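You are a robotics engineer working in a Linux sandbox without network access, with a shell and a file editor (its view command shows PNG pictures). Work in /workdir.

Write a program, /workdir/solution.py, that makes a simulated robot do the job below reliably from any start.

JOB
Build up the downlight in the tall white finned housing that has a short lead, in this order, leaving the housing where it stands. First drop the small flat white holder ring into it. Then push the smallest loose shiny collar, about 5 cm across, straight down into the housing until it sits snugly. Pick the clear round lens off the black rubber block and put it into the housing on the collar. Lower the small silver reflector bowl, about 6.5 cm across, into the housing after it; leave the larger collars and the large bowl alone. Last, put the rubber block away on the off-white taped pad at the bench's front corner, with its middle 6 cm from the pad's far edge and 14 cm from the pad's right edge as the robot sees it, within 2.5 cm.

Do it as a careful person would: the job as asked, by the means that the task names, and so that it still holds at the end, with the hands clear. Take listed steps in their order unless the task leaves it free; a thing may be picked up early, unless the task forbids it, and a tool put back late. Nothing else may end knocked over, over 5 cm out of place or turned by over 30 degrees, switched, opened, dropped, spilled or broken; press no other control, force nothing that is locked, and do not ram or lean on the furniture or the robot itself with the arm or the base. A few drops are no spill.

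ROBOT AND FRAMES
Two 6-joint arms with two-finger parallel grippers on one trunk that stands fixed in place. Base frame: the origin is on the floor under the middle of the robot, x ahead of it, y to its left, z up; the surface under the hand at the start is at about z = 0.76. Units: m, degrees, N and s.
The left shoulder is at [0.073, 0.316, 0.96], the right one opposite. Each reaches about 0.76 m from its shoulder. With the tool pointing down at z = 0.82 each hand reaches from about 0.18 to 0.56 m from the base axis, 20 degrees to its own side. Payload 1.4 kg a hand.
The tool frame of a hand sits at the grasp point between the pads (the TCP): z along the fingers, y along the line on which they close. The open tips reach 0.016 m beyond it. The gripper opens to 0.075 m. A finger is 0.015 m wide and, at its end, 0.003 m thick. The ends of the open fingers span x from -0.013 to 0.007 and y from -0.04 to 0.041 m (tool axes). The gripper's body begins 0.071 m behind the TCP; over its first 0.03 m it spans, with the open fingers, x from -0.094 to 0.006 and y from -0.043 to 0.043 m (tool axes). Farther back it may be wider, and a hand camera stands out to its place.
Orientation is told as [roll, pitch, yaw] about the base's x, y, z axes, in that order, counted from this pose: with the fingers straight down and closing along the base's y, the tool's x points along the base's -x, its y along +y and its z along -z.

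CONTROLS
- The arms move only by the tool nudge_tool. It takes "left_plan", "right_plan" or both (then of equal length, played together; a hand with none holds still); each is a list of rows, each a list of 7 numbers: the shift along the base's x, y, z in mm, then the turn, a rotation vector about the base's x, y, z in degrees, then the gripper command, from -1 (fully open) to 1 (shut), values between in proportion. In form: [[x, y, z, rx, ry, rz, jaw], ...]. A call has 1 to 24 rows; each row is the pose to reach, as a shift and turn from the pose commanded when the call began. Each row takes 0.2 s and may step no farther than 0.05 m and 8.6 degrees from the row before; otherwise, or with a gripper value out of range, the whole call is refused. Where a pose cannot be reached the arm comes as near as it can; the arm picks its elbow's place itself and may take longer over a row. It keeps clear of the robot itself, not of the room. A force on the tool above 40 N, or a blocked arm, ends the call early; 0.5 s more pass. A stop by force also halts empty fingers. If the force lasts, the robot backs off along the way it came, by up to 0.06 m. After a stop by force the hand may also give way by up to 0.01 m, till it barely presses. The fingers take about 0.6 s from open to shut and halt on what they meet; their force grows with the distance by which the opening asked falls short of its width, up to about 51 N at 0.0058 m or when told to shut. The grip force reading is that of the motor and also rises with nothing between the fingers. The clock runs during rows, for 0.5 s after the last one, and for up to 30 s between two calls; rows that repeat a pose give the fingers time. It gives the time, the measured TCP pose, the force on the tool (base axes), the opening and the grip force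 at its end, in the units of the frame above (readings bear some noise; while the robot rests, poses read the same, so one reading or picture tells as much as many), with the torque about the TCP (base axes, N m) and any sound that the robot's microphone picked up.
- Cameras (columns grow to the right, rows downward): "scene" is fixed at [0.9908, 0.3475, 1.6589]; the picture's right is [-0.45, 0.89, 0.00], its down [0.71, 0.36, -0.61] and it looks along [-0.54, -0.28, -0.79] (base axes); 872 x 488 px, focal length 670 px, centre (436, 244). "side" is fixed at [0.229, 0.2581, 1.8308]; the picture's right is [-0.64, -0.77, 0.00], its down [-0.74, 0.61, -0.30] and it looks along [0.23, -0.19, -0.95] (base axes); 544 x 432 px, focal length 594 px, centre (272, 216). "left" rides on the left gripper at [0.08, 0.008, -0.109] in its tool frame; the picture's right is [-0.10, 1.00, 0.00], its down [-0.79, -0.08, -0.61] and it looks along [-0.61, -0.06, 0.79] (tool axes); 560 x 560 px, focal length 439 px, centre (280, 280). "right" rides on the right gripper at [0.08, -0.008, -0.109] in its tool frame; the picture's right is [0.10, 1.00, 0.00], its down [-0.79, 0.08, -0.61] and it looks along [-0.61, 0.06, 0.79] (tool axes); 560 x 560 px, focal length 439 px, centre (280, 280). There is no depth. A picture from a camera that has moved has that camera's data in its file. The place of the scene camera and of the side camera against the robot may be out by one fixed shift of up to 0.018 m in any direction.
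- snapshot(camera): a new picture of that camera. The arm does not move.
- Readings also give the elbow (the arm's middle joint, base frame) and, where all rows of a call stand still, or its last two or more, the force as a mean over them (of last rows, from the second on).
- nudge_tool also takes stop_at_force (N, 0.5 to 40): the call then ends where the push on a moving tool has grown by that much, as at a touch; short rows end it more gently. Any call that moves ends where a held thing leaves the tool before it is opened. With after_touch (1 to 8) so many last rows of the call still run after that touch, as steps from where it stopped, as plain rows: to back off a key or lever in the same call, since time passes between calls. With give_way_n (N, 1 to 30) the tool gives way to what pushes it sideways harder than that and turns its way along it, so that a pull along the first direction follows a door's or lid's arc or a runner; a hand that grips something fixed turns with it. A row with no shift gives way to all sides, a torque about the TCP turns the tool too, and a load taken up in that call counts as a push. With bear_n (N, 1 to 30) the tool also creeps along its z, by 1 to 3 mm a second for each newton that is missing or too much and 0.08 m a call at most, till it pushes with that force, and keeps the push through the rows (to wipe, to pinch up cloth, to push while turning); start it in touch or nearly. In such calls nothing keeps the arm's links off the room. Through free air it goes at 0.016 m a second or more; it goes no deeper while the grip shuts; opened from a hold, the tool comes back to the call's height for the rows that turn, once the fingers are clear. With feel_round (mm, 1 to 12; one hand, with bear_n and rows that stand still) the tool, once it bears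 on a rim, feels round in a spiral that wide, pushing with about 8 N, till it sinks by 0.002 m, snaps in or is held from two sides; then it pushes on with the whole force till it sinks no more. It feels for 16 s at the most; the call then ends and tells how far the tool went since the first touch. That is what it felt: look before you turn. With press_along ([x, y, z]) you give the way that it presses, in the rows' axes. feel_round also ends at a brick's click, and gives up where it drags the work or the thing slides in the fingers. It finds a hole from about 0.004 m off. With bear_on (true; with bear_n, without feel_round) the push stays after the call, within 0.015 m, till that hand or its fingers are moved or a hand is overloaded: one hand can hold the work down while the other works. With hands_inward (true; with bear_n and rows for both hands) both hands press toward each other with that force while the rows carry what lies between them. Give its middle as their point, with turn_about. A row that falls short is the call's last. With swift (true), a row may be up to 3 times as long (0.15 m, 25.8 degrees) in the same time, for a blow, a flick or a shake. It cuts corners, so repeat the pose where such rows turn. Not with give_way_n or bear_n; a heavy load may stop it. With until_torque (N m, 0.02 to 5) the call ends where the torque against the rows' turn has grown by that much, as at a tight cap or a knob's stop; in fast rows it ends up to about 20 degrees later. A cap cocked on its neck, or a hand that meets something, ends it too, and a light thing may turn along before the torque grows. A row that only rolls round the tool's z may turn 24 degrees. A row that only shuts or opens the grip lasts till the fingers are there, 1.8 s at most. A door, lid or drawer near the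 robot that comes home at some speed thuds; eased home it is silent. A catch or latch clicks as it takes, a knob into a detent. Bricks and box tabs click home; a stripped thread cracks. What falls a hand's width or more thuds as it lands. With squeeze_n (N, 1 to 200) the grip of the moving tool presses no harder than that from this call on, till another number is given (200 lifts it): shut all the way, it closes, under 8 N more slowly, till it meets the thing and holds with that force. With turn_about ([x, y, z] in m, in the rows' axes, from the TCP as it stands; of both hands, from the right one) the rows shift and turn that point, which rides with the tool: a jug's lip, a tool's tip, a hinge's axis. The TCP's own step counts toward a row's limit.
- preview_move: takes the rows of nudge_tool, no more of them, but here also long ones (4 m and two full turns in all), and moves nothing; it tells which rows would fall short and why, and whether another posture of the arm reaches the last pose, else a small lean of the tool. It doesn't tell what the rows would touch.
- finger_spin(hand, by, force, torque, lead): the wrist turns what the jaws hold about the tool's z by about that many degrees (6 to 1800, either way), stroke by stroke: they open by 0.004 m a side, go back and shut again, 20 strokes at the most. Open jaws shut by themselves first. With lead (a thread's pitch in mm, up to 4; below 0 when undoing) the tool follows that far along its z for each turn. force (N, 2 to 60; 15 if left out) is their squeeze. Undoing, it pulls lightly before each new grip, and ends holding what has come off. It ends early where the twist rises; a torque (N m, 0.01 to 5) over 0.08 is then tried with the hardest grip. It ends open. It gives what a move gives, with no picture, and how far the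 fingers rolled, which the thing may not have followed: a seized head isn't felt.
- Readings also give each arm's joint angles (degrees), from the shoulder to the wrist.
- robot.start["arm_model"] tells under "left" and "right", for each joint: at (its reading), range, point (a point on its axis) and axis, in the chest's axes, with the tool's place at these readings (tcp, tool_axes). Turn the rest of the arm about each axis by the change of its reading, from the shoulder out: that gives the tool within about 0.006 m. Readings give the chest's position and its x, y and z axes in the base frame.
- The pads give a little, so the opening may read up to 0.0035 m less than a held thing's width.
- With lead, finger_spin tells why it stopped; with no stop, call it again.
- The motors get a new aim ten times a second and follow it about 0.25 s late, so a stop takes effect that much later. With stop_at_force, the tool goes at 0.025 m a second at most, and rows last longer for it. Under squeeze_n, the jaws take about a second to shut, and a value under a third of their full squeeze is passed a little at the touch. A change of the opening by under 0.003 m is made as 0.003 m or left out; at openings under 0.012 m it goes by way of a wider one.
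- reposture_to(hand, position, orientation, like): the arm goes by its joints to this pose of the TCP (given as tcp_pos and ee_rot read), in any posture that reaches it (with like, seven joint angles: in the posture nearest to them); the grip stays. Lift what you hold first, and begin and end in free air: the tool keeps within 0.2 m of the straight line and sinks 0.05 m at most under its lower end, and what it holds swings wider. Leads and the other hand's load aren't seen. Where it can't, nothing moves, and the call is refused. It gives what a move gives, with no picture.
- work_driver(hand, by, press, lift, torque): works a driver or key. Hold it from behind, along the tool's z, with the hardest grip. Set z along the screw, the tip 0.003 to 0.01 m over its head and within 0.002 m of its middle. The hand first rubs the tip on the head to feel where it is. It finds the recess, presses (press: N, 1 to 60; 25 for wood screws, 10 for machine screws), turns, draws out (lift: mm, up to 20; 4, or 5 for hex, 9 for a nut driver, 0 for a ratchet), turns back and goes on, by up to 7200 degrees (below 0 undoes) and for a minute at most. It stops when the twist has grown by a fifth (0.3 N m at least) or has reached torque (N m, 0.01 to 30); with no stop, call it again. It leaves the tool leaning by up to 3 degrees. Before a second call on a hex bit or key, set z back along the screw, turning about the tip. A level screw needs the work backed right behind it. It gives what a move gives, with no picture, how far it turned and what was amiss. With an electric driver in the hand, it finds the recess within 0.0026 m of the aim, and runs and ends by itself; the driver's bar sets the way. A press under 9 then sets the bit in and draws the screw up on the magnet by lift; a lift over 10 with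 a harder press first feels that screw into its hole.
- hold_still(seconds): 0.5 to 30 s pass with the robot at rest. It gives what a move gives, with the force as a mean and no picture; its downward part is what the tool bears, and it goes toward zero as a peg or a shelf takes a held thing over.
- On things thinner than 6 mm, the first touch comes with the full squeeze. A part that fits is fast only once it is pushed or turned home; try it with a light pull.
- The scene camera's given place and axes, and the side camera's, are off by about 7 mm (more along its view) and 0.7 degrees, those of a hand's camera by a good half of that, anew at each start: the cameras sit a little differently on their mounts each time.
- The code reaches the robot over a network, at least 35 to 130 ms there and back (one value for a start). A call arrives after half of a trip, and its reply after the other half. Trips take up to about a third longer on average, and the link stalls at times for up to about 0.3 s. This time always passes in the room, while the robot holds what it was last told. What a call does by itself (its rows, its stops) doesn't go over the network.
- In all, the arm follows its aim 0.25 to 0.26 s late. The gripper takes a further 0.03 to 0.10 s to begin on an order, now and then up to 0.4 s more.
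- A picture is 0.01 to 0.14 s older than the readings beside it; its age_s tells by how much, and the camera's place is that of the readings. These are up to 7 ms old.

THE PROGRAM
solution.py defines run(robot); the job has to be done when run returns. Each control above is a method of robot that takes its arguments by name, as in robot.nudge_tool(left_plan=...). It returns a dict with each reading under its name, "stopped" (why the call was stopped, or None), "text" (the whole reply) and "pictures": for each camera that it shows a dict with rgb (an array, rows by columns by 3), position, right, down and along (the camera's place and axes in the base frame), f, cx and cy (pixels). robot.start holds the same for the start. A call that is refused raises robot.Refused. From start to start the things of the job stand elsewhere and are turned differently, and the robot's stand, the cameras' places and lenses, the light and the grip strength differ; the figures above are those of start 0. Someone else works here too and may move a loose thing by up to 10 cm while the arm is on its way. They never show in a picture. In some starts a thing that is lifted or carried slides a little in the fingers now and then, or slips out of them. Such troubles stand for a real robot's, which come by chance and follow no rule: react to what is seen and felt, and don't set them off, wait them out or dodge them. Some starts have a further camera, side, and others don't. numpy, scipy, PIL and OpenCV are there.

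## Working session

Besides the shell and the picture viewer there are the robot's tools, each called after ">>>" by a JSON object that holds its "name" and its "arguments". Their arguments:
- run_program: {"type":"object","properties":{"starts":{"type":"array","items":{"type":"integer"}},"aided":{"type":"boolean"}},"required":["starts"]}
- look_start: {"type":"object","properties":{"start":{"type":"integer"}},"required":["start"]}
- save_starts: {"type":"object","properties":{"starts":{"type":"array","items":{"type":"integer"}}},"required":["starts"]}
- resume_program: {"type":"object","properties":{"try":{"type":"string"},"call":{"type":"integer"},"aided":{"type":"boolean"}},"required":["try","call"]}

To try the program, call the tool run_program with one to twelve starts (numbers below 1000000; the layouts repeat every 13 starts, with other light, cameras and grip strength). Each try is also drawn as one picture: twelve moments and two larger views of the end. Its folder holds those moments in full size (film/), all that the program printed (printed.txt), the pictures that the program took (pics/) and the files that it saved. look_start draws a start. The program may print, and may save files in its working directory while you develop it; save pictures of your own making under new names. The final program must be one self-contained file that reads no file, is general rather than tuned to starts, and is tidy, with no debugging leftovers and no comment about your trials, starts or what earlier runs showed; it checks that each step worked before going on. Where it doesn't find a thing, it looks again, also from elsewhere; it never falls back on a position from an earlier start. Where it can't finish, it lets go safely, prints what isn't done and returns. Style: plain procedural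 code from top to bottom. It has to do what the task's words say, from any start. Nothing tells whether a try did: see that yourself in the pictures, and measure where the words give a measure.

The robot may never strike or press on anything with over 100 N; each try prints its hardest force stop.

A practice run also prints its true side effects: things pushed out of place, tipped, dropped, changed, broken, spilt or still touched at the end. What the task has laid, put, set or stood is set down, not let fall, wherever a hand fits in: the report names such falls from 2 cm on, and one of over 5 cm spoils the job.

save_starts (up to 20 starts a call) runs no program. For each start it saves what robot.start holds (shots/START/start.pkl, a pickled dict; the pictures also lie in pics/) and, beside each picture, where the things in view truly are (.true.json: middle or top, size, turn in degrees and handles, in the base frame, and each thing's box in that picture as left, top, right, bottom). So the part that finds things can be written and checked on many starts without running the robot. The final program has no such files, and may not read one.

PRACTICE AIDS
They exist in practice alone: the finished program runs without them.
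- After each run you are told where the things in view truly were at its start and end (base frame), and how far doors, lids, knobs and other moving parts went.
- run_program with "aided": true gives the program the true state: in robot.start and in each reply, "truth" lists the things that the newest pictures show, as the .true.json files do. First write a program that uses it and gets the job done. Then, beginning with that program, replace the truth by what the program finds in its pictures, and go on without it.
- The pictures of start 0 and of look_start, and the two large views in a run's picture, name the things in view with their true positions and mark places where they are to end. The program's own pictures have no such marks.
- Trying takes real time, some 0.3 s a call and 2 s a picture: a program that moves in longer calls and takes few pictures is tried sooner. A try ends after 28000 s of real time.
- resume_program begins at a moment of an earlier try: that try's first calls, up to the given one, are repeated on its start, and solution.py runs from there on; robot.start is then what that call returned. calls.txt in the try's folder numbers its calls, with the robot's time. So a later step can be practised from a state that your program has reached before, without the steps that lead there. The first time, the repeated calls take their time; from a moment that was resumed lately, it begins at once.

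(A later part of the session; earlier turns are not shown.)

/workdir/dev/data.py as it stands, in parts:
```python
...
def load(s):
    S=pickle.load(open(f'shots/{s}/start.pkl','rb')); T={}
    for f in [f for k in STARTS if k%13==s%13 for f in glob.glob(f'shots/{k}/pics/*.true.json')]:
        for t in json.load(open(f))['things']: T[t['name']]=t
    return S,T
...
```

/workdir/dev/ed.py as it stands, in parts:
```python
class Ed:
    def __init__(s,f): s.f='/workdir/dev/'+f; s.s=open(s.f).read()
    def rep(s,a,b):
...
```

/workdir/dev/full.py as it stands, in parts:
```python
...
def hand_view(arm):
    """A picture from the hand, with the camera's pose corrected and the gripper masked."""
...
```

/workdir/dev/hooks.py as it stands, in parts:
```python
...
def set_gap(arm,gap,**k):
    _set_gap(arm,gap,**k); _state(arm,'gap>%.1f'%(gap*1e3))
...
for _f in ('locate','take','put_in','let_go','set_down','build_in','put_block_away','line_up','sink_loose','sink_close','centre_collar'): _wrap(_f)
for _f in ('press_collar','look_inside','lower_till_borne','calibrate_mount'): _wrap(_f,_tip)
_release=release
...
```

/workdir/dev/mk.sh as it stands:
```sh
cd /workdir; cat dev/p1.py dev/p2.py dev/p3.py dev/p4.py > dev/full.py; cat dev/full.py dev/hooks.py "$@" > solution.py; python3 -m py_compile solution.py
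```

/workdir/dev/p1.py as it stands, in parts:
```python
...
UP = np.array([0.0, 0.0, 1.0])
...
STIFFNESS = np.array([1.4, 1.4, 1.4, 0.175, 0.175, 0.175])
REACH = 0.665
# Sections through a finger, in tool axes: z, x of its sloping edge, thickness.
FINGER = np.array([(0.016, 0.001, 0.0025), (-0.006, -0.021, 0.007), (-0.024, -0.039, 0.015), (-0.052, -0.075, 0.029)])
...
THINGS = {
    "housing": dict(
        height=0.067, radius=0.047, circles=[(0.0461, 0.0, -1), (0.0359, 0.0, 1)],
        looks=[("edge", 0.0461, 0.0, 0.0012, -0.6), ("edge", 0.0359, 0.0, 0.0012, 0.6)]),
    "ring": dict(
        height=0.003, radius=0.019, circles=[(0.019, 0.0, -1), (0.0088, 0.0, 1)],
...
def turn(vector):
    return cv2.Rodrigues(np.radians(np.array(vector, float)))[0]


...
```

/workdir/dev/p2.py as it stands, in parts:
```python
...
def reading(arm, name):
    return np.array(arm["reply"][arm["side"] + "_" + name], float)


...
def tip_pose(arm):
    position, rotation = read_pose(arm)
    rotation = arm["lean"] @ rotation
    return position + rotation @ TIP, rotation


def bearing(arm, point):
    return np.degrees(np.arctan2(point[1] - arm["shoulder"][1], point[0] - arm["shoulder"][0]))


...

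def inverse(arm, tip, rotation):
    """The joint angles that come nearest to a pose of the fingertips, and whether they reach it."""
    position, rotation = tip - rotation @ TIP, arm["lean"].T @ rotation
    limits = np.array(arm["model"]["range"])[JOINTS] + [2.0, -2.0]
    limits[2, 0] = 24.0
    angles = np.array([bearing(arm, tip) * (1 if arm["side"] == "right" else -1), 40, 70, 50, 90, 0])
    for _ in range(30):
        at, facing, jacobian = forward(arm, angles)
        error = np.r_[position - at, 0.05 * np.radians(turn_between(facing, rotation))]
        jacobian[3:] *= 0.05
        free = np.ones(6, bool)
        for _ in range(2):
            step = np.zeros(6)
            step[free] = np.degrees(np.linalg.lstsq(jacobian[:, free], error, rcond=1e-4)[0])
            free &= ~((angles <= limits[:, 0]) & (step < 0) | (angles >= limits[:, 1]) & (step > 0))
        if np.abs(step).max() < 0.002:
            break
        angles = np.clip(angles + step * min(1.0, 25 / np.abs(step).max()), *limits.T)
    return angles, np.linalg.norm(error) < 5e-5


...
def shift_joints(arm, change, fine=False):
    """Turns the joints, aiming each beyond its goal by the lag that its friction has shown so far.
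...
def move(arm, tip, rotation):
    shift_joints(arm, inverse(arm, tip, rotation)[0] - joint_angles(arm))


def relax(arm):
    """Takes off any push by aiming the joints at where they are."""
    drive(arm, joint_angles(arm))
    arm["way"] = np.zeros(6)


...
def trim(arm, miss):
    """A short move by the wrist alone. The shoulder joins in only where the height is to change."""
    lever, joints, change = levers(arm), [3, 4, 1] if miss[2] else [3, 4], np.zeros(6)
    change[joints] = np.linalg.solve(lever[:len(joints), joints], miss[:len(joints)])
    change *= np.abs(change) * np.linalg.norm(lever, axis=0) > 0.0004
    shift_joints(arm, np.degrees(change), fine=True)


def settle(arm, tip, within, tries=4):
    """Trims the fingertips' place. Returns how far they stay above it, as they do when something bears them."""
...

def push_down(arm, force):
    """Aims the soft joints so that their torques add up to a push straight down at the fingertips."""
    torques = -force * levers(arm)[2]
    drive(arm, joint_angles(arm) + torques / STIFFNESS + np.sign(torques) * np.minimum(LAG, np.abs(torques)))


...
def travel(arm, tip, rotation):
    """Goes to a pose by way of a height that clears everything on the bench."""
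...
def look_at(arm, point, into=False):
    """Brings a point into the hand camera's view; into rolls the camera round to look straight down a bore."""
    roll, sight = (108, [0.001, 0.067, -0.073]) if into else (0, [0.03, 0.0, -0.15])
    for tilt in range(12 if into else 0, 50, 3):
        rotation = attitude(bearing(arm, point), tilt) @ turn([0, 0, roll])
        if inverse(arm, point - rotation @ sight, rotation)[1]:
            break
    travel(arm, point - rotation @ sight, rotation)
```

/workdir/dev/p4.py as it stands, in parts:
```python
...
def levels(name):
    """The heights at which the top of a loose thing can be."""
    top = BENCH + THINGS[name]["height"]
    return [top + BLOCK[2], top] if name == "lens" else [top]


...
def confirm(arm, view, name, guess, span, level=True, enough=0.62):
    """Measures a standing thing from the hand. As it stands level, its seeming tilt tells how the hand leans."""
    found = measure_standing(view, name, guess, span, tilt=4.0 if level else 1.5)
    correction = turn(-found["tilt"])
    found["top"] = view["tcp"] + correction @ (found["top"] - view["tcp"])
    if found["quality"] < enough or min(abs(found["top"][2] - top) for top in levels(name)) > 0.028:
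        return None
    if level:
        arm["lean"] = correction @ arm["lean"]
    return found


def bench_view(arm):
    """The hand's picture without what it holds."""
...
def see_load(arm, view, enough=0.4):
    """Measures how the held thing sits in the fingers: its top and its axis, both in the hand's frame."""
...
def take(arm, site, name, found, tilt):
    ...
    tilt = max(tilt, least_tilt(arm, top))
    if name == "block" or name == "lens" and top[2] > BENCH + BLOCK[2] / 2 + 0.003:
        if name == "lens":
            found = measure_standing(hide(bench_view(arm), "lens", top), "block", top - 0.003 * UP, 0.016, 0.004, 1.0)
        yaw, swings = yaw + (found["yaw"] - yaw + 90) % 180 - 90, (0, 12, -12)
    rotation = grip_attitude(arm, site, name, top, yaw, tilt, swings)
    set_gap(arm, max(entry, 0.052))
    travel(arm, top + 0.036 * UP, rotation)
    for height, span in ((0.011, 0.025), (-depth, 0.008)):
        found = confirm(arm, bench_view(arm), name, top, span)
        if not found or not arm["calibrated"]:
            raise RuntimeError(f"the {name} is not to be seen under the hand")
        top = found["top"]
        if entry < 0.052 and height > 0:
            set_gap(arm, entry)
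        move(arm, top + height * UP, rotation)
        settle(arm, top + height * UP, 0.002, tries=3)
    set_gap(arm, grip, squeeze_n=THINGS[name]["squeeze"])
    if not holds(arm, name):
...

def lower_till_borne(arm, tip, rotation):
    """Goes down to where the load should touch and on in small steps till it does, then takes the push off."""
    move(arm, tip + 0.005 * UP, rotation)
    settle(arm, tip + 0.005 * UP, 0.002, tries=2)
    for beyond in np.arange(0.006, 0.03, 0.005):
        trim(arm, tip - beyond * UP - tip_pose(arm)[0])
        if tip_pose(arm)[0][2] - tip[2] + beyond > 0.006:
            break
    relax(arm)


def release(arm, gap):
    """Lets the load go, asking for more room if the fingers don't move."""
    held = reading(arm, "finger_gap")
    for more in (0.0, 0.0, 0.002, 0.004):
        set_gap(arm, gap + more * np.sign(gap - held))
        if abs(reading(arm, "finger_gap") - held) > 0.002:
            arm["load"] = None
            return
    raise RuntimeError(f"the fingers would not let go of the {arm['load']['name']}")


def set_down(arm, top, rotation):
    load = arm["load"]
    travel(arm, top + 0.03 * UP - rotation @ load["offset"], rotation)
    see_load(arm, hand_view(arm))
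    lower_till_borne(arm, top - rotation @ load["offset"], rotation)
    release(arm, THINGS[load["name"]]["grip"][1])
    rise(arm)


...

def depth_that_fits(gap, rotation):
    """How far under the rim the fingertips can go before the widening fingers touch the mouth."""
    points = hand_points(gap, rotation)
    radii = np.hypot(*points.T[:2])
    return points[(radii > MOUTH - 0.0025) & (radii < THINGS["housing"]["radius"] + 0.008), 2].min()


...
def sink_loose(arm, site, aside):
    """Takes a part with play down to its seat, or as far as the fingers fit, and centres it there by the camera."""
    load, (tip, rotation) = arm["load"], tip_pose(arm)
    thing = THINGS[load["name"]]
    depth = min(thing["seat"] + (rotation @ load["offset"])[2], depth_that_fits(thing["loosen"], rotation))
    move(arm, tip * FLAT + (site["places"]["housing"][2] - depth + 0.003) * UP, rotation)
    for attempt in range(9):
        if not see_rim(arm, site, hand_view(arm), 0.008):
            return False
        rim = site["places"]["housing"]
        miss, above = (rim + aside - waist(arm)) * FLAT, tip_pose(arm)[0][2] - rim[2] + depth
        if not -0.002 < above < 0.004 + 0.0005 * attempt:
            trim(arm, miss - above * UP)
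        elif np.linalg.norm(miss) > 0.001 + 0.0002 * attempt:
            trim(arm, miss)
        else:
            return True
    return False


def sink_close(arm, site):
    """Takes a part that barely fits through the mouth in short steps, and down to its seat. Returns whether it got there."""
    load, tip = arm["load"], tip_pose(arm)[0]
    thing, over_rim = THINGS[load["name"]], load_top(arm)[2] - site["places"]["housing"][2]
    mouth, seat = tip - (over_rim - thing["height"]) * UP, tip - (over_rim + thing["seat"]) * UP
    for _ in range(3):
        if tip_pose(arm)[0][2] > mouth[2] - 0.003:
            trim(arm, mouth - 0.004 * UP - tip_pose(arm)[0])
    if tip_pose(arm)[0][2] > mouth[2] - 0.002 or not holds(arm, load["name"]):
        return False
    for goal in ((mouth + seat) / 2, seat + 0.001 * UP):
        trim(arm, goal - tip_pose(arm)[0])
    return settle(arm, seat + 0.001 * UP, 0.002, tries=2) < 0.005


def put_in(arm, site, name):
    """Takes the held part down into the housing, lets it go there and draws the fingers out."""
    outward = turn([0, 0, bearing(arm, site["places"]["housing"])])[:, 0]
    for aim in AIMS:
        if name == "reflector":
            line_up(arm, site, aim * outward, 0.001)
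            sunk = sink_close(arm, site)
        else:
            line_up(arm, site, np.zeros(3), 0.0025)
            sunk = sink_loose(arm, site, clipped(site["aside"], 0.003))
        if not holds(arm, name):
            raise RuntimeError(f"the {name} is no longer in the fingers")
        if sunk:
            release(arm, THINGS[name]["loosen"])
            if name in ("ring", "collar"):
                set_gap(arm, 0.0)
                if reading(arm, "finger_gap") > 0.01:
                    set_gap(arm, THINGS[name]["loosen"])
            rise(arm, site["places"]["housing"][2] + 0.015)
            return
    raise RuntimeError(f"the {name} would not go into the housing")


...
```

```bash
cd /workdir; for i in 1 2 3 4; do cp dev/p$i.py dev/p${i}_v5.py; done; cat dev/ed.py; cat > /tmp/e.py <<'E'
import sys; sys.path.insert(0,'/workdir/dev')
def rep(fn,*pairs):
    p='/workdir/dev/'+fn; s=open(p).read()
    for a,b in pairs:
        assert s.count(a)==1,(fn,a,s.count(a)); s=s.replace(a,b)
    open(p,'w').write(s)
rep('p2.py',
('''def inverse(arm, tip, rotation):''','''def least_bend(arm, tip):
    """The elbow is kept from straightening. A hand that leans inward reaches farther than it reads, and needs more bend."""
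    inward = arm["lean"] @ UP @ turn([0, 0, bearing(arm, tip)])[:, 0]
    return 2 * np.degrees(np.arccos(np.cos(np.radians(LEAST_BEND / 2)) - 0.5 * max(inward, 0)))


def inverse(arm, tip, rotation):'''),
('limits[2, 0] = 24.0','limits[2, 0] = least_bend(arm, tip)'),
('''    shift_joints(arm, np.degrees(change), fine=True)
''','''    height = tip_pose(arm)[0][2]
    shift_joints(arm, np.degrees(change), fine=True)
    if miss[2] > 0.002 and tip_pose(arm)[0][2] - height < 0.3 * miss[2]:
        arm["lag"][0, 1] += 0.2
'''),
('''def push_down(arm, force):''','''def touch_down(arm, lowest):
    """Goes down in short steps till the hand is borne or has reached the lowest height, and takes the push off."""
    stalls = 0
    while stalls < 2 and tip_pose(arm)[0][2] > lowest:
        height = tip_pose(arm)[0][2]
        trim(arm, -(0.003 + 0.0015 * stalls) * UP)
        stalls = stalls + 1 if height - tip_pose(arm)[0][2] < 0.001 else 0
    if stalls:
        relax(arm)


def push_down(arm, force):'''),
('''        if inverse(arm, point - rotation @ sight, rotation)[1]:
            break
''','''        angles, reached = inverse(arm, point - rotation @ sight, rotation)
        if reached and (into or angles[2] > 55):
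            break
'''))
rep('p1.py',('REACH = 0.665\n','LEAST_BEND = 24.0\nREACH = 0.665\n'))
rep('p4.py',
('''    if found["quality"] < enough or min(abs(found["top"][2] - top) for top in levels(name)) > 0.028:
''','''    # A larger thing of the same shape fits too, but seems to float above the bench.
    floating = min(abs(found["top"][2] - top) for top in levels(name)) / np.linalg.norm(found["top"] - view["position"])
    if found["quality"] < enough or floating > 0.17:
'''),
('''    for height, span in ((0.011, 0.025), (-depth, 0.008)):
        found = confirm(arm, bench_view(arm), name, top, span)
''','''    for height in (0.011, -depth):
        found = confirm(arm, bench_view(arm), name, top, 0.025)
'''),
(open('/workdir/dev/p4.py').read().split('def lower_till_borne')[1].split('def release')[0].join(['def lower_till_borne','']),''),
('''    """Lets the load go, asking for more room if the fingers don't move."""
''','''    """Lets the load go, asking for more room if the fingers don't move, and for less if they then jam against a wall."""
'''),
('''            arm["load"] = None
            return
    raise RuntimeError(f"the fingers would''','''            arm["load"] = None
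            if gap > held and reading(arm, "finger_gap") < gap + more - 0.0016:
                set_gap(arm, reading(arm, "finger_gap"))
            return
    raise RuntimeError(f"the fingers would'''),
('''    travel(arm, top + 0.03 * UP - rotation @ load["offset"], rotation)
    see_load(arm, hand_view(arm))
    lower_till_borne(arm, top - rotation @ load["offset"], rotation)
''','''    travel(arm, top + 0.04 * UP - rotation @ load["offset"], rotation)
    see_load(arm, hand_view(arm))
    tip = top - rotation @ load["offset"]
    move(arm, tip + 0.015 * UP, rotation)
    settle(arm, tip + 0.015 * UP, 0.002, tries=2)
    touch_down(arm, tip[2] - 0.03)
'''),
('''def depth_that_fits(gap, rotation):
    """How far under the rim the fingertips can go before the widening fingers touch the mouth."""''','''def depth_that_fits(gap, rotation, room):
    """How far under the rim the fingertips can go while the widening fingers keep some room in the mouth."""'''),
('MOUTH - 0.0025) &','MOUTH - room) &'),
('depth_that_fits(thing["loosen"], rotation))','depth_that_fits(thing["loosen"], rotation, 0.0025))'),
('if not -0.002 < above < 0.004 + 0.0005 * attempt:','if abs(above - 0.001) > 0.003 + 0.0005 * attempt:'),
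('''    for goal in ((mouth + seat) / 2, seat + 0.001 * UP):
        trim(arm, goal - tip_pose(arm)[0])
    return settle(arm, seat + 0.001 * UP, 0.002, tries=2) < 0.005
''','''    for goal in ((mouth + seat) / 2, seat + 0.002 * UP):
        trim(arm, goal - tip_pose(arm)[0])
    touch_down(arm, seat[2] - 0.006)
    return tip_pose(arm)[0][2] < seat[2] + 0.006
'''),
('''        if sunk:
            release(''','''        if sunk:
            if name == "lens":
                # It has to land softly to stay on the collar's narrow top.
                touch_down(arm, site["places"]["housing"][2] + 0.0015 - depth_that_fits(THINGS[name]["loosen"], tip_pose(arm)[1], 0))
            release('''))
rep('hooks.py',("'lower_till_borne'","'touch_down'"))
E
python3 /tmp/e.py && sh dev/mk.sh && grep -h "gap>\(41\|55.2\|47.5\|60\|52\|66\|58\).0\? " runs/03[15]*/dbg.txt | sed 's/.*gap>\([0-9.]*\) .* gap \([0-9.]*\).*/\1 \2/' | sort | uniq -c | awk '{printf "%s:%s(%s) ",$2,$3,$1}'
```

```text
class Ed:
    def __init__(s,f): s.f='/workdir/dev/'+f; s.s=open(s.f).read()
    def rep(s,a,b):
        assert s.s.count(a)>=1,a
        s.s=s.s.replace(a,b); return s
    def sub(s,a,b,new):
        i=s.s.index(a); j=s.s.index(b,i+1) if b else len(s.s); s.s=s.s[:i]+new+s.s[j:]; return s
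    def save(s): open(s.f,'w').write(s.s)
41.0:28.9(1) 41.0:29.4(1) 41.0:29.6(1) 41.0:29.8(1) 41.0:30.4(1) 41.0:30.8(1) 41.0:31.2(1) 41.0:31.3(1) 41.0:31.4(1) 41.0:31.7(2) 41.0:32.8(1) 41.0:33.2(1) 41.0:34.6(1) 41.0:40.6(2) 41.0:40.8(1) 41.0:40.9(3) 41.0:41.0(2) 41.0:41.1(1) 41.0:41.2(2) 41.0:41.3(2) 52.0:50.9(4) 52.0:51.0(2) 52.0:51.2(2) 52.0:51.5(8) 52.0:51.6(4) 52.0:51.8(2) 52.0:52.0(6) 52.0:52.1(10) 52.0:52.5(1) 52.0:53.5(1) 52.0:53.6(2) 58.0:57.3(1) 58.0:57.4(1) 58.0:57.5(1) 58.0:57.6(1) 58.0:57.7(2) 58.0:57.8(3) 58.0:58.1(1) 58.0:58.2(1) 58.0:58.3(2) 60.0:59.5(9) 60.0:59.6(5) 60.0:59.7(1) 60.0:59.8(1) 60.0:59.9(1) 60.0:60.1(5) 60.0:60.4(1) 60.0:60.5(1) 66.0:65.5(2) 66.0:65.7(2) 66.0:65.8(1) 66.0:65.9(2) 66.0:66.0(3) 66.0:66.1(1) 66.0:66.3(1) 66.0:66.5(1) 
```

```bash
cd /workdir; sed -i 's/< gap + more - 0.0016:/< gap + more - 0.0008:/' dev/p4.py; sh dev/mk.sh; cat dev/sm.sh | head -30
```

```text
# one line a start: how each part came to lie
for d in /workdir/runs/$(printf %03d $1)_start*; do echo "$(basename $d) $(for p in ring collar lens reflector; do grep -A6 "release $p" $d/dbg.txt | grep -B3 -m1 'XXXX' ; grep -B1 -A3 "release $p" $d/dbg.txt | grep -o "TRUE \[('$p[^)]*), ('housing', [^]]*\]" | tail -2 | python3 -c "
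import sys,re
o=[]
for l in sys.stdin:
    n=[float(x) for x in re.findall(r'-?\d+\.?\d*',l)]
    o.append('(%.0f,%.0f z%.0f t%d)'%((n[0]-n[6])*1e3,(n[1]-n[7])*1e3,n[4]*1e3,n[3]))
print('$p'[:3],'>'.join(o),end=' ')"; done) pokes $(grep -c '> sink_close' $d/dbg.txt)"; done
```

>>> {"name": "run_program", "arguments": {"starts": [16,24,17,20,27,28], "aided": true}}

```text
start 16: the program ran to its end; ended at 213 s after 245 calls; force stops 0; side effects: none; picture: runs/043_start16/film.png
truly, at the start (base frame, m): holder ring middle [0.587, 0.343, 0.762], turned 147.0 degrees; downlight housing middle [0.467, 0.103, 0.794], turned -89.0 degrees; reflector collar middle [0.36, 0.04, 0.774], turned -90.0 degrees; first housing mouth top [0.467, 0.103, 0.775], turned -81.0 degrees; lens middle [0.34, 0.14, 0.785], turned -90.0 degrees; reflector middle [0.38, 0.24, 0.776], turned -90.0 degrees; rubber block middle [0.34, 0.14, 0.772], turned -90.0 degrees; taped work pad top [0.334, -0.182, 0.762], turned -90.0 degrees; right torque collar middle [0.325, -0.305, 0.971], turned to 60.0 degrees (shut 0.0, open 200.0); electric screwdriver middle [0.326, -0.305, 1.085], turned -60.0 degrees; right driver bit middle [0.324, -0.305, 0.917], turned to -0.0 degrees (shut 0.0, open 360.0); right start lever middle [0.338, -0.326, 1.057], turned to -0.0 degrees (shut 0.0, open 4.0); tissue paper middle [0.264, -0.215, 0.762], its own corners [[0.224, -0.196, 0.762], [0.245, -0.255, 0.762], [0.303, -0.233, 0.762], [0.282, -0.175, 0.762]], 100% lying open; tissue paper middle [0.31, 0.356, 0.762], its own corners [[0.301, 0.353, 0.764], [0.306, 0.347, 0.76], [0.319, 0.358, 0.76], [0.313, 0.365, 0.76]], 100% lying open; lead connector middle [0.382, 0.12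, 0.763], turned -119.0 degrees; downlight lead middle [0.418, 0.104, 0.764]
truly, at the end (base frame, m): holder ring middle [0.477, 0.096, 0.777], turned 129.0 degrees; downlight housing middle [0.466, 0.104, 0.794], turned -87.0 degrees; reflector collar middle [0.469, 0.103, 0.792], turned -73.0 degrees; first housing mouth top [0.466, 0.104, 0.775], turned -79.0 degrees; lens middle [0.467, 0.105, 0.807], turned -118.0 degrees; reflector middle [0.467, 0.104, 0.812], turned -105.0 degrees; rubber block middle [0.411, -0.196, 0.774], turned -150.0 degrees; taped work pad top [0.334, -0.182, 0.762], turned -90.0 degrees; electric screwdriver middle [0.326, -0.305, 1.085], turned -60.0 degrees; right start lever middle [0.338, -0.326, 1.057], turned to -0.0 degrees (shut 0.0, open 4.0); right torque collar middle [0.325, -0.305, 0.971], turned to 60.0 degrees (shut 0.0, open 200.0); right driver bit middle [0.324, -0.305, 0.917], turned to -0.0 degrees (shut 0.0, open 360.0); tissue paper middle [0.264, -0.215, 0.762], its own corners [[0.224, -0.196, 0.762], [0.245, -0.255, 0.762], [0.303, -0.233, 0.762], [0.282, -0.175, 0.762]], 100% lying open; tissue paper middle [0.31, 0.356, 0.762], its own corners [[0.301, 0.353, 0.764], [0.306, 0.347, 0.76], [0.319, 0.358, 0.76], [0.313, 0.365, 0.76]], 100% lying open; small downlight housing middle [0.491, -0.169, 0.783], turned -90.0 degrees; lead connector middle [0.381, 0.121, 0.763], turned -120.0 degrees
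truly, parts that move: right torque collar turns from 0 (shut) to 200 (open) degrees: 60 at the start, 60 to 60 on the way, 60 at the end; right driver bit turns from 0 (shut) to 360 (open) degrees: -0 at the start, -0 to -0 on the way, -0 at the end; right start lever turns from 0 (shut) to 4 (open) degrees: -0 at the start, -0 to -0 on the way, -0 at the end
ring: stopped (left hand): the held thing left the tool; the commanded pose is now the mea
done
calls 245 pics 69 real 253 s cpu 15

start 24: the program ran to its end; ended at 225 s after 281 calls; force stops 0; side effects: none; picture: runs/043_start24/film.png
truly, at the start (base frame, m): holder ring middle [0.493, 0.3, 0.762], turned -178.0 degrees; downlight housing middle [0.543, 0.145, 0.794], turned 35.0 degrees; reflector collar middle [0.36, 0.04, 0.774], turned -90.0 degrees; first housing mouth top [0.543, 0.145, 0.775], turned 43.0 degrees; lens middle [0.34, 0.14, 0.785], turned -90.0 degrees; reflector middle [0.38, 0.24, 0.776], turned -90.0 degrees; rubber block middle [0.34, 0.14, 0.772], turned -90.0 degrees; taped work pad top [0.334, -0.182, 0.762], turned -90.0 degrees; right driver bit middle [0.325, -0.305, 0.917], turned to -0.0 degrees (shut 0.0, open 360.0); tape roll middle [0.449, -0.368, 0.786], turned -90.0 degrees; right torque collar middle [0.325, -0.305, 0.971], turned to 60.0 degrees (shut 0.0, open 200.0); right start lever middle [0.338, -0.326, 1.057], turned to -0.0 degrees (shut 0.0, open 4.0); LED test bulb middle [0.367, -0.501, 0.69], turned 0.0 degrees; rail light plug middle [0.504, -0.511, 0.701], turned 180.0 degrees; electric screwdriver middle [0.326, -0.305, 1.085], turned -60.0 degrees; tissue paper middle [0.264, -0.215, 0.762], its own corners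 [[0.224, -0.196, 0.762], [0.245, -0.255, 0.762], [0.303, -0.233, 0.762], [0.282, -0.175, 0.762]], 100% lying open
truly, at the end (base frame, m): downlight housing middle [0.543, 0.145, 0.794], turned 35.0 degrees; reflector collar middle [0.545, 0.146, 0.79], turned -60.0 degrees; first housing mouth top [0.543, 0.145, 0.775], turned 43.0 degrees; lens middle [0.544, 0.146, 0.805], turned -106.0 degrees; reflector middle [0.544, 0.145, 0.811], turned -96.0 degrees; rubber block middle [0.406, -0.193, 0.774], turned -145.0 degrees; taped work pad top [0.334, -0.182, 0.762], turned -90.0 degrees; right driver bit middle [0.325, -0.305, 0.917], turned to -0.0 degrees (shut 0.0, open 360.0); tape roll middle [0.449, -0.368, 0.786], turned -90.0 degrees; right torque collar middle [0.325, -0.305, 0.971], turned to 60.0 degrees (shut 0.0, open 200.0); right start lever middle [0.338, -0.326, 1.057], turned to -0.0 degrees (shut 0.0, open 4.0); LED test bulb middle [0.367, -0.501, 0.69], turned 0.0 degrees; rail light plug middle [0.504, -0.511, 0.701], turned 180.0 degrees; electric screwdriver middle [0.326, -0.305, 1.085], turned -60.0 degrees; tissue paper middle [0.264, -0.215, 0.762], its own corners [[0.224, -0.196, 0.762], [0.245, -0.255, 0.762], [0.303, -0.233, 0.762], [0.282, -0.175, 0.762]], 100% lying open; test lamp switch middle [0.56, -0.519, 0.703], turned to -11.0 degrees (shut -11.0, open 11.0)
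truly, parts that move: right driver bit turns from 0 (shut) to 360 (open) degrees: -0 at the start, -0 to -0 on the way, -0 at the end; right torque collar turns from 0 (shut) to 200 (open) degrees: 60 at the start, 60 to 60 on the way, 60 at the end; right start lever turns from 0 (shut) to 4 (open) degrees: -0 at the start, -0 to -0 on the way, -0 at the end; test lamp switch turns from -11 (shut) to 11 (open) degrees: -11 at the start, -11 to -11 on the way, -11 at the end
done
calls 281 pics 82 real 256 s cpu 18

start 17: the program ran to its end; ended at 199 s after 210 calls; force stops 1, the hardest at 65 N; side effects: housing was pushed out of place; housing is still touched; picture: runs/043_start17/film.png
truly, at the start (base frame, m): holder ring middle [0.552, 0.354, 0.762], turned -3.0 degrees; downlight housing middle [0.626, 0.158, 0.794], turned -125.0 degrees; reflector collar middle [0.41, 0.04, 0.774], turned -90.0 degrees; first housing mouth top [0.626, 0.158, 0.775], turned -117.0 degrees; lens middle [0.39, 0.14, 0.785], turned -90.0 degrees; reflector middle [0.43, 0.24, 0.776], turned -90.0 degrees; rubber block middle [0.39, 0.14, 0.772], turned -90.0 degrees; taped work pad top [0.384, -0.182, 0.762], turned -90.0 degrees; right torque collar middle [0.375, -0.305, 0.971], turned to 60.0 degrees (shut 0.0, open 200.0); electric screwdriver middle [0.376, -0.305, 1.085], turned -60.0 degrees; right driver bit middle [0.374, -0.305, 0.917], turned to -0.0 degrees (shut 0.0, open 360.0); right start lever middle [0.388, -0.326, 1.057], turned to -0.0 degrees (shut 0.0, open 4.0); tissue paper middle [0.314, -0.215, 0.762], its own corners [[0.274, -0.196, 0.762], [0.295, -0.255, 0.762], [0.353, -0.233, 0.762], [0.332, -0.175, 0.762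]], 100% lying open; tissue paper middle [0.36, 0.356, 0.762], its own corners [[0.351, 0.353, 0.764], [0.356, 0.347, 0.76], [0.369, 0.358, 0.76], [0.363, 0.365, 0.76]], 100% lying open; large reflector collar middle [0.418, 0.702, 0.78], turned -22.0 degrees; small downlight housing middle [0.541, -0.169, 0.783], turned -90.0 degrees
truly, at the end (base frame, m): downlight housing middle [0.552, 0.066, 0.941], turned -133.0 degrees; reflector collar middle [0.558, 0.07, 0.937], turned -78.0 degrees; first housing mouth top [0.554, 0.064, 0.922], turned -125.0 degrees; lens middle [0.533, 0.062, 0.94], turned -104.0 degrees; reflector middle [0.424, 0.237, 0.776], turned -103.0 degrees; rubber block middle [0.39, 0.139, 0.772], turned -91.0 degrees; taped work pad top [0.384, -0.182, 0.762], turned -90.0 degrees; downlight lead middle [0.524, 0.097, 0.897]; lead connector middle [0.519, 0.124, 0.871], turned -166.0 degrees; electric screwdriver middle [0.376, -0.305, 1.085], turned -60.0 degrees; screw middle [0.59, -0.065, 0.762], turned 105.0 degrees; screw middle [0.578, -0.069, 0.762], turned 98.0 degrees; screw middle [0.598, -0.066, 0.766], turned -80.0 degrees; screw middle [0.588, -0.07, 0.764], turned -66.0 degrees; screw middle [0.598, -0.067, 0.762], turned 100.0 degrees; screw middle [0.583, -0.072, 0.762], turned 96.0 degrees
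truly, parts that move: right torque collar turns from 0 (shut) to 200 (open) degrees: 60 at the start, 60 to 60 on the way, 60 at the end; right driver bit turns from 0 (shut) to 360 (open) degrees: -0 at the start, -0 to -0 on the way, -0 at the end; right start lever turns from 0 (shut) to 4 (open) degrees: -0 at the start, -0 to -0 on the way, -0 at the end
ring: stopped (left hand): the held thing left the tool; the commanded pose is now the mea
lens: the fingers would not let go of the lens
while setting it back: stopped (left hand): the force on the tool passed its limit at 65 N (the readings are from
stopped: the housing is not to be seen
not done: lens, reflector, block
calls 210 pics 77 real 293 s cpu 24

start 20: the program ran to its end; ended at 233 s after 284 calls; force stops 0; side effects: none; picture: runs/043_start20/film.png
truly, at the start (base frame, m): holder ring middle [0.6, 0.202, 0.762], turned -92.0 degrees; downlight housing middle [0.597, 0.033, 0.794], turned 115.0 degrees; reflector collar middle [0.41, -0.01, 0.774], turned -90.0 degrees; first housing mouth top [0.597, 0.033, 0.775], turned 123.0 degrees; lens middle [0.39, 0.09, 0.785], turned -90.0 degrees; reflector middle [0.43, 0.19, 0.776], turned -90.0 degrees; rubber block middle [0.39, 0.09, 0.772], turned -90.0 degrees; taped work pad top [0.384, -0.232, 0.762], turned -90.0 degrees; right torque collar middle [0.375, -0.355, 0.971], turned to 60.0 degrees (shut 0.0, open 200.0); tissue paper middle [0.36, 0.306, 0.762], its own corners [[0.351, 0.303, 0.764], [0.356, 0.297, 0.76], [0.369, 0.308, 0.76], [0.363, 0.315, 0.76]], 100% lying open; electric screwdriver middle [0.376, -0.355, 1.085], turned -60.0 degrees; right driver bit middle [0.374, -0.355, 0.917], turned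 to -0.0 degrees (shut 0.0, open 360.0); tissue paper middle [0.314, -0.265, 0.762], its own corners [[0.274, -0.246, 0.762], [0.295, -0.305, 0.762], [0.353, -0.283, 0.762], [0.332, -0.225, 0.762]], 100% lying open; right start lever middle [0.388, -0.376, 1.057], turned to -0.0 degrees (shut 0.0, open 4.0); small downlight housing middle [0.541, -0.219, 0.783], turned -90.0 degrees; screw middle [0.578, -0.137, 0.762], turned -64.0 degrees
truly, at the end (base frame, m): holder ring middle [0.593, 0.036, 0.777], turned -92.0 degrees; downlight housing middle [0.597, 0.034, 0.794], turned 113.0 degrees; reflector collar middle [0.599, 0.034, 0.792], turned -73.0 degrees; first housing mouth top [0.597, 0.034, 0.775], turned 121.0 degrees; lens middle [0.598, 0.036, 0.807], turned -118.0 degrees; reflector middle [0.597, 0.034, 0.811], turned -98.0 degrees; rubber block middle [0.447, -0.239, 0.774], turned -84.0 degrees; taped work pad top [0.384, -0.232, 0.762], turned -90.0 degrees; electric screwdriver middle [0.376, -0.355, 1.085], turned -60.0 degrees; right torque collar middle [0.375, -0.355, 0.971], turned to 60.0 degrees (shut 0.0, open 200.0); right start lever middle [0.388, -0.376, 1.057], turned to -0.0 degrees (shut 0.0, open 4.0); right driver bit middle [0.374, -0.355, 0.917], turned to -0.0 degrees (shut 0.0, open 360.0); tissue paper middle [0.314, -0.265, 0.762], its own corners [[0.274, -0.246, 0.762], [0.295, -0.305, 0.762], [0.353, -0.283, 0.762], [0.332, -0.225, 0.762]], 100% lying open; tissue paper middle [0.36, 0.306, 0.762], its own corners [[0.351, 0.303, 0.764], [0.356, 0.297, 0.76], [0.369, 0.308, 0.76], [0.363, 0.315, 0.76]], 100% lying open
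truly, parts that move: right torque collar turns from 0 (shut) to 200 (open) degrees: 60 at the start, 60 to 60 on the way, 60 at the end; right driver bit turns from 0 (shut) to 360 (open) degrees: -0 at the start, -0 to -0 on the way, -0 at the end; right start lever turns from 0 (shut) to 4 (open) degrees: -0 at the start, -0 to -0 on the way, -0 at the end; first housing right screw turns from 1800 (shut) to 0 (open) degrees: -0 at the start, -0 to -0 on the way, -0 at the end
done
calls 284 pics 85 real 279 s cpu 16

start 27: the program ran to its end; ended at 249 s after 259 calls; force stops 0; side effects: none; picture: runs/043_start27/film.png
truly, at the start (base frame, m): holder ring middle [0.569, 0.35, 0.762], turned 107.0 degrees; downlight housing middle [0.547, 0.088, 0.794], turned -76.0 degrees; reflector collar middle [0.36, 0.04, 0.774], turned -90.0 degrees; first housing mouth top [0.547, 0.088, 0.775], turned -68.0 degrees; lens middle [0.34, 0.14, 0.785], turned -90.0 degrees; reflector middle [0.38, 0.24, 0.776], turned -90.0 degrees; rubber block middle [0.34, 0.14, 0.772], turned -90.0 degrees; taped work pad top [0.334, -0.182, 0.762], turned -90.0 degrees; right torque collar middle [0.325, -0.305, 0.971], turned to 60.0 degrees (shut 0.0, open 200.0); electric screwdriver middle [0.326, -0.305, 1.085], turned -60.0 degrees; right driver bit middle [0.324, -0.305, 0.917], turned to -0.0 degrees (shut 0.0, open 360.0); tissue paper middle [0.264, -0.215, 0.762], its own corners [[0.224, -0.196, 0.762], [0.245, -0.255, 0.762], [0.303, -0.233, 0.762], [0.282, -0.175, 0.762]], 100% lying open; tissue paper middle [0.31, 0.356, 0.762], its own corners [[0.301, 0.353, 0.764], [0.306, 0.347, 0.76], [0.319, 0.358, 0.76], [0.313, 0.365,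 0.76]], 100% lying open; small downlight housing middle [0.491, -0.169, 0.783], turned -90.0 degrees; large reflector collar middle [0.368, 0.702, 0.78], turned -22.0 degrees; lead connector middle [0.46, 0.086, 0.763], turned -106.0 degrees
truly, at the end (base frame, m): downlight housing middle [0.547, 0.088, 0.794], turned -76.0 degrees; reflector collar middle [0.548, 0.088, 0.79], turned -72.0 degrees; first housing mouth top [0.547, 0.088, 0.775], turned -68.0 degrees; lens middle [0.547, 0.088, 0.805], turned -112.0 degrees; reflector middle [0.282, 0.232, 0.776], turned -90.0 degrees; rubber block middle [0.34, 0.14, 0.772], turned -90.0 degrees; taped work pad top [0.334, -0.182, 0.762], turned -90.0 degrees; tissue paper middle [0.31, 0.356, 0.762], its own corners [[0.301, 0.353, 0.764], [0.306, 0.347, 0.76], [0.319, 0.358, 0.76], [0.313, 0.365, 0.76]], 100% lying open; electric screwdriver middle [0.326, -0.305, 1.085], turned -60.0 degrees; right torque collar middle [0.325, -0.305, 0.971], turned to 60.0 degrees (shut 0.0, open 200.0); right driver bit middle [0.324, -0.305, 0.917], turned to -0.0 degrees (shut 0.0, open 360.0); lead connector middle [0.46, 0.086, 0.763], turned -106.0 degrees; downlight lead middle [0.498, 0.078, 0.764]; tissue paper middle [0.264, -0.215, 0.762], its own corners [[0.224, -0.196, 0.762], [0.245, -0.255, 0.762], [0.303, -0.233, 0.762], [0.282, -0.175, 0.762]], 100% lying open; small downlight housing middle [0.491, -0.169, 0.783], turned -90.0 degrees; large reflector collar middle [0.512, 0.583, 0.78], turned -28.0 degrees
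truly, parts that move: right torque collar turns from 0 (shut) to 200 (open) degrees: 60 at the start, 60 to 60 on the way, 60 at the end; right driver bit turns from 0 (shut) to 360 (open) degrees: -0 at the start, -0 to -0 on the way, -0 at the end
reflector: the reflector is not to be seen under the hand
reflector: it found no way there; nothing moved
reflector: it found no way there; nothing moved
reflector: it found no way there; nothing moved
reflector: it found no way there; nothing moved
reflector: it found no way there; nothing moved
reflector: it found no way there; nothing moved
reflector: it found no way there; nothing moved
not done: reflector, block
calls 259 pics 86 real 269 s cpu 18

start 28: the program ran to its end; ended at 94 s after 112 calls; force stops 0; side effects: none; picture: runs/043_start28/film.png
truly, at the start (base frame, m): holder ring middle [0.56, 0.179, 0.762], turned 91.0 degrees; downlight housing middle [0.489, 0.065, 0.794], turned -85.0 degrees; reflector collar middle [0.36, 0.04, 0.774], turned -90.0 degrees; first housing mouth top [0.489, 0.065, 0.775], turned -77.0 degrees; lens middle [0.34, 0.14, 0.785], turned -90.0 degrees; reflector middle [0.38, 0.24, 0.776], turned -90.0 degrees; rubber block middle [0.34, 0.14, 0.772], turned -90.0 degrees; taped work pad top [0.334, -0.182, 0.762], turned -90.0 degrees; right torque collar middle [0.325, -0.305, 0.971], turned to 60.0 degrees (shut 0.0, open 200.0); electric screwdriver middle [0.326, -0.305, 1.085], turned -60.0 degrees; right driver bit middle [0.324, -0.305, 0.917], turned to -0.0 degrees (shut 0.0, open 360.0); right start lever middle [0.338, -0.326, 1.057], turned to -0.0 degrees (shut 0.0, open 4.0); lead connector middle [0.403, 0.077, 0.763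], turned -115.0 degrees; tissue paper middle [0.264, -0.215, 0.762], its own corners [[0.224, -0.196, 0.762], [0.245, -0.255, 0.762], [0.303, -0.233, 0.762], [0.282, -0.175, 0.762]], 100% lying open; tissue paper middle [0.31, 0.356, 0.762], its own corners [[0.301, 0.353, 0.764], [0.306, 0.347, 0.76], [0.319, 0.358, 0.76], [0.313, 0.365, 0.76]], 100% lying open; downlight lead middle [0.439, 0.063, 0.764]
truly, at the end (base frame, m): holder ring middle [0.558, 0.128, 0.762], turned -133.0 degrees; downlight housing middle [0.489, 0.065, 0.794], turned -85.0 degrees; reflector collar middle [0.36, 0.04, 0.774], turned -90.0 degrees; first housing mouth top [0.489, 0.065, 0.775], turned -77.0 degrees; lens middle [0.34, 0.14, 0.785], turned -90.0 degrees; reflector middle [0.38, 0.24, 0.776], turned -90.0 degrees; rubber block middle [0.34, 0.14, 0.772], turned -90.0 degrees; taped work pad top [0.334, -0.182, 0.762], turned -90.0 degrees; downlight lead middle [0.439, 0.063, 0.764]; electric screwdriver middle [0.326, -0.305, 1.085], turned -60.0 degrees; lead connector middle [0.403, 0.077, 0.763], turned -115.0 degrees; right start lever middle [0.338, -0.326, 1.057], turned to -0.0 degrees (shut 0.0, open 4.0); right torque collar middle [0.325, -0.305, 0.971], turned to 60.0 degrees (shut 0.0, open 200.0); right driver bit middle [0.324, -0.305, 0.917], turned to -0.0 degrees (shut 0.0, open 360.0); screw middle [0.54, -0.065, 0.762], turned 105.0 degrees; screw middle [0.528, -0.069, 0.762], turned 98.0 degrees
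truly, parts that move: right torque collar turns from 0 (shut) to 200 (open) degrees: 60 at the start, 60 to 60 on the way, 60 at the end; right driver bit turns from 0 (shut) to 360 (open) degrees: -0 at the start, -0 to -0 on the way, -0 at the end; right start lever turns from 0 (shut) to 4 (open) degrees: -0 at the start, -0 to -0 on the way, -0 at the end
ring: stopped (left hand): the held thing left the tool; the commanded pose is now the mea
not done: ring, collar, lens, reflector, block
calls 112 pics 51 real 130 s cpu 26
```

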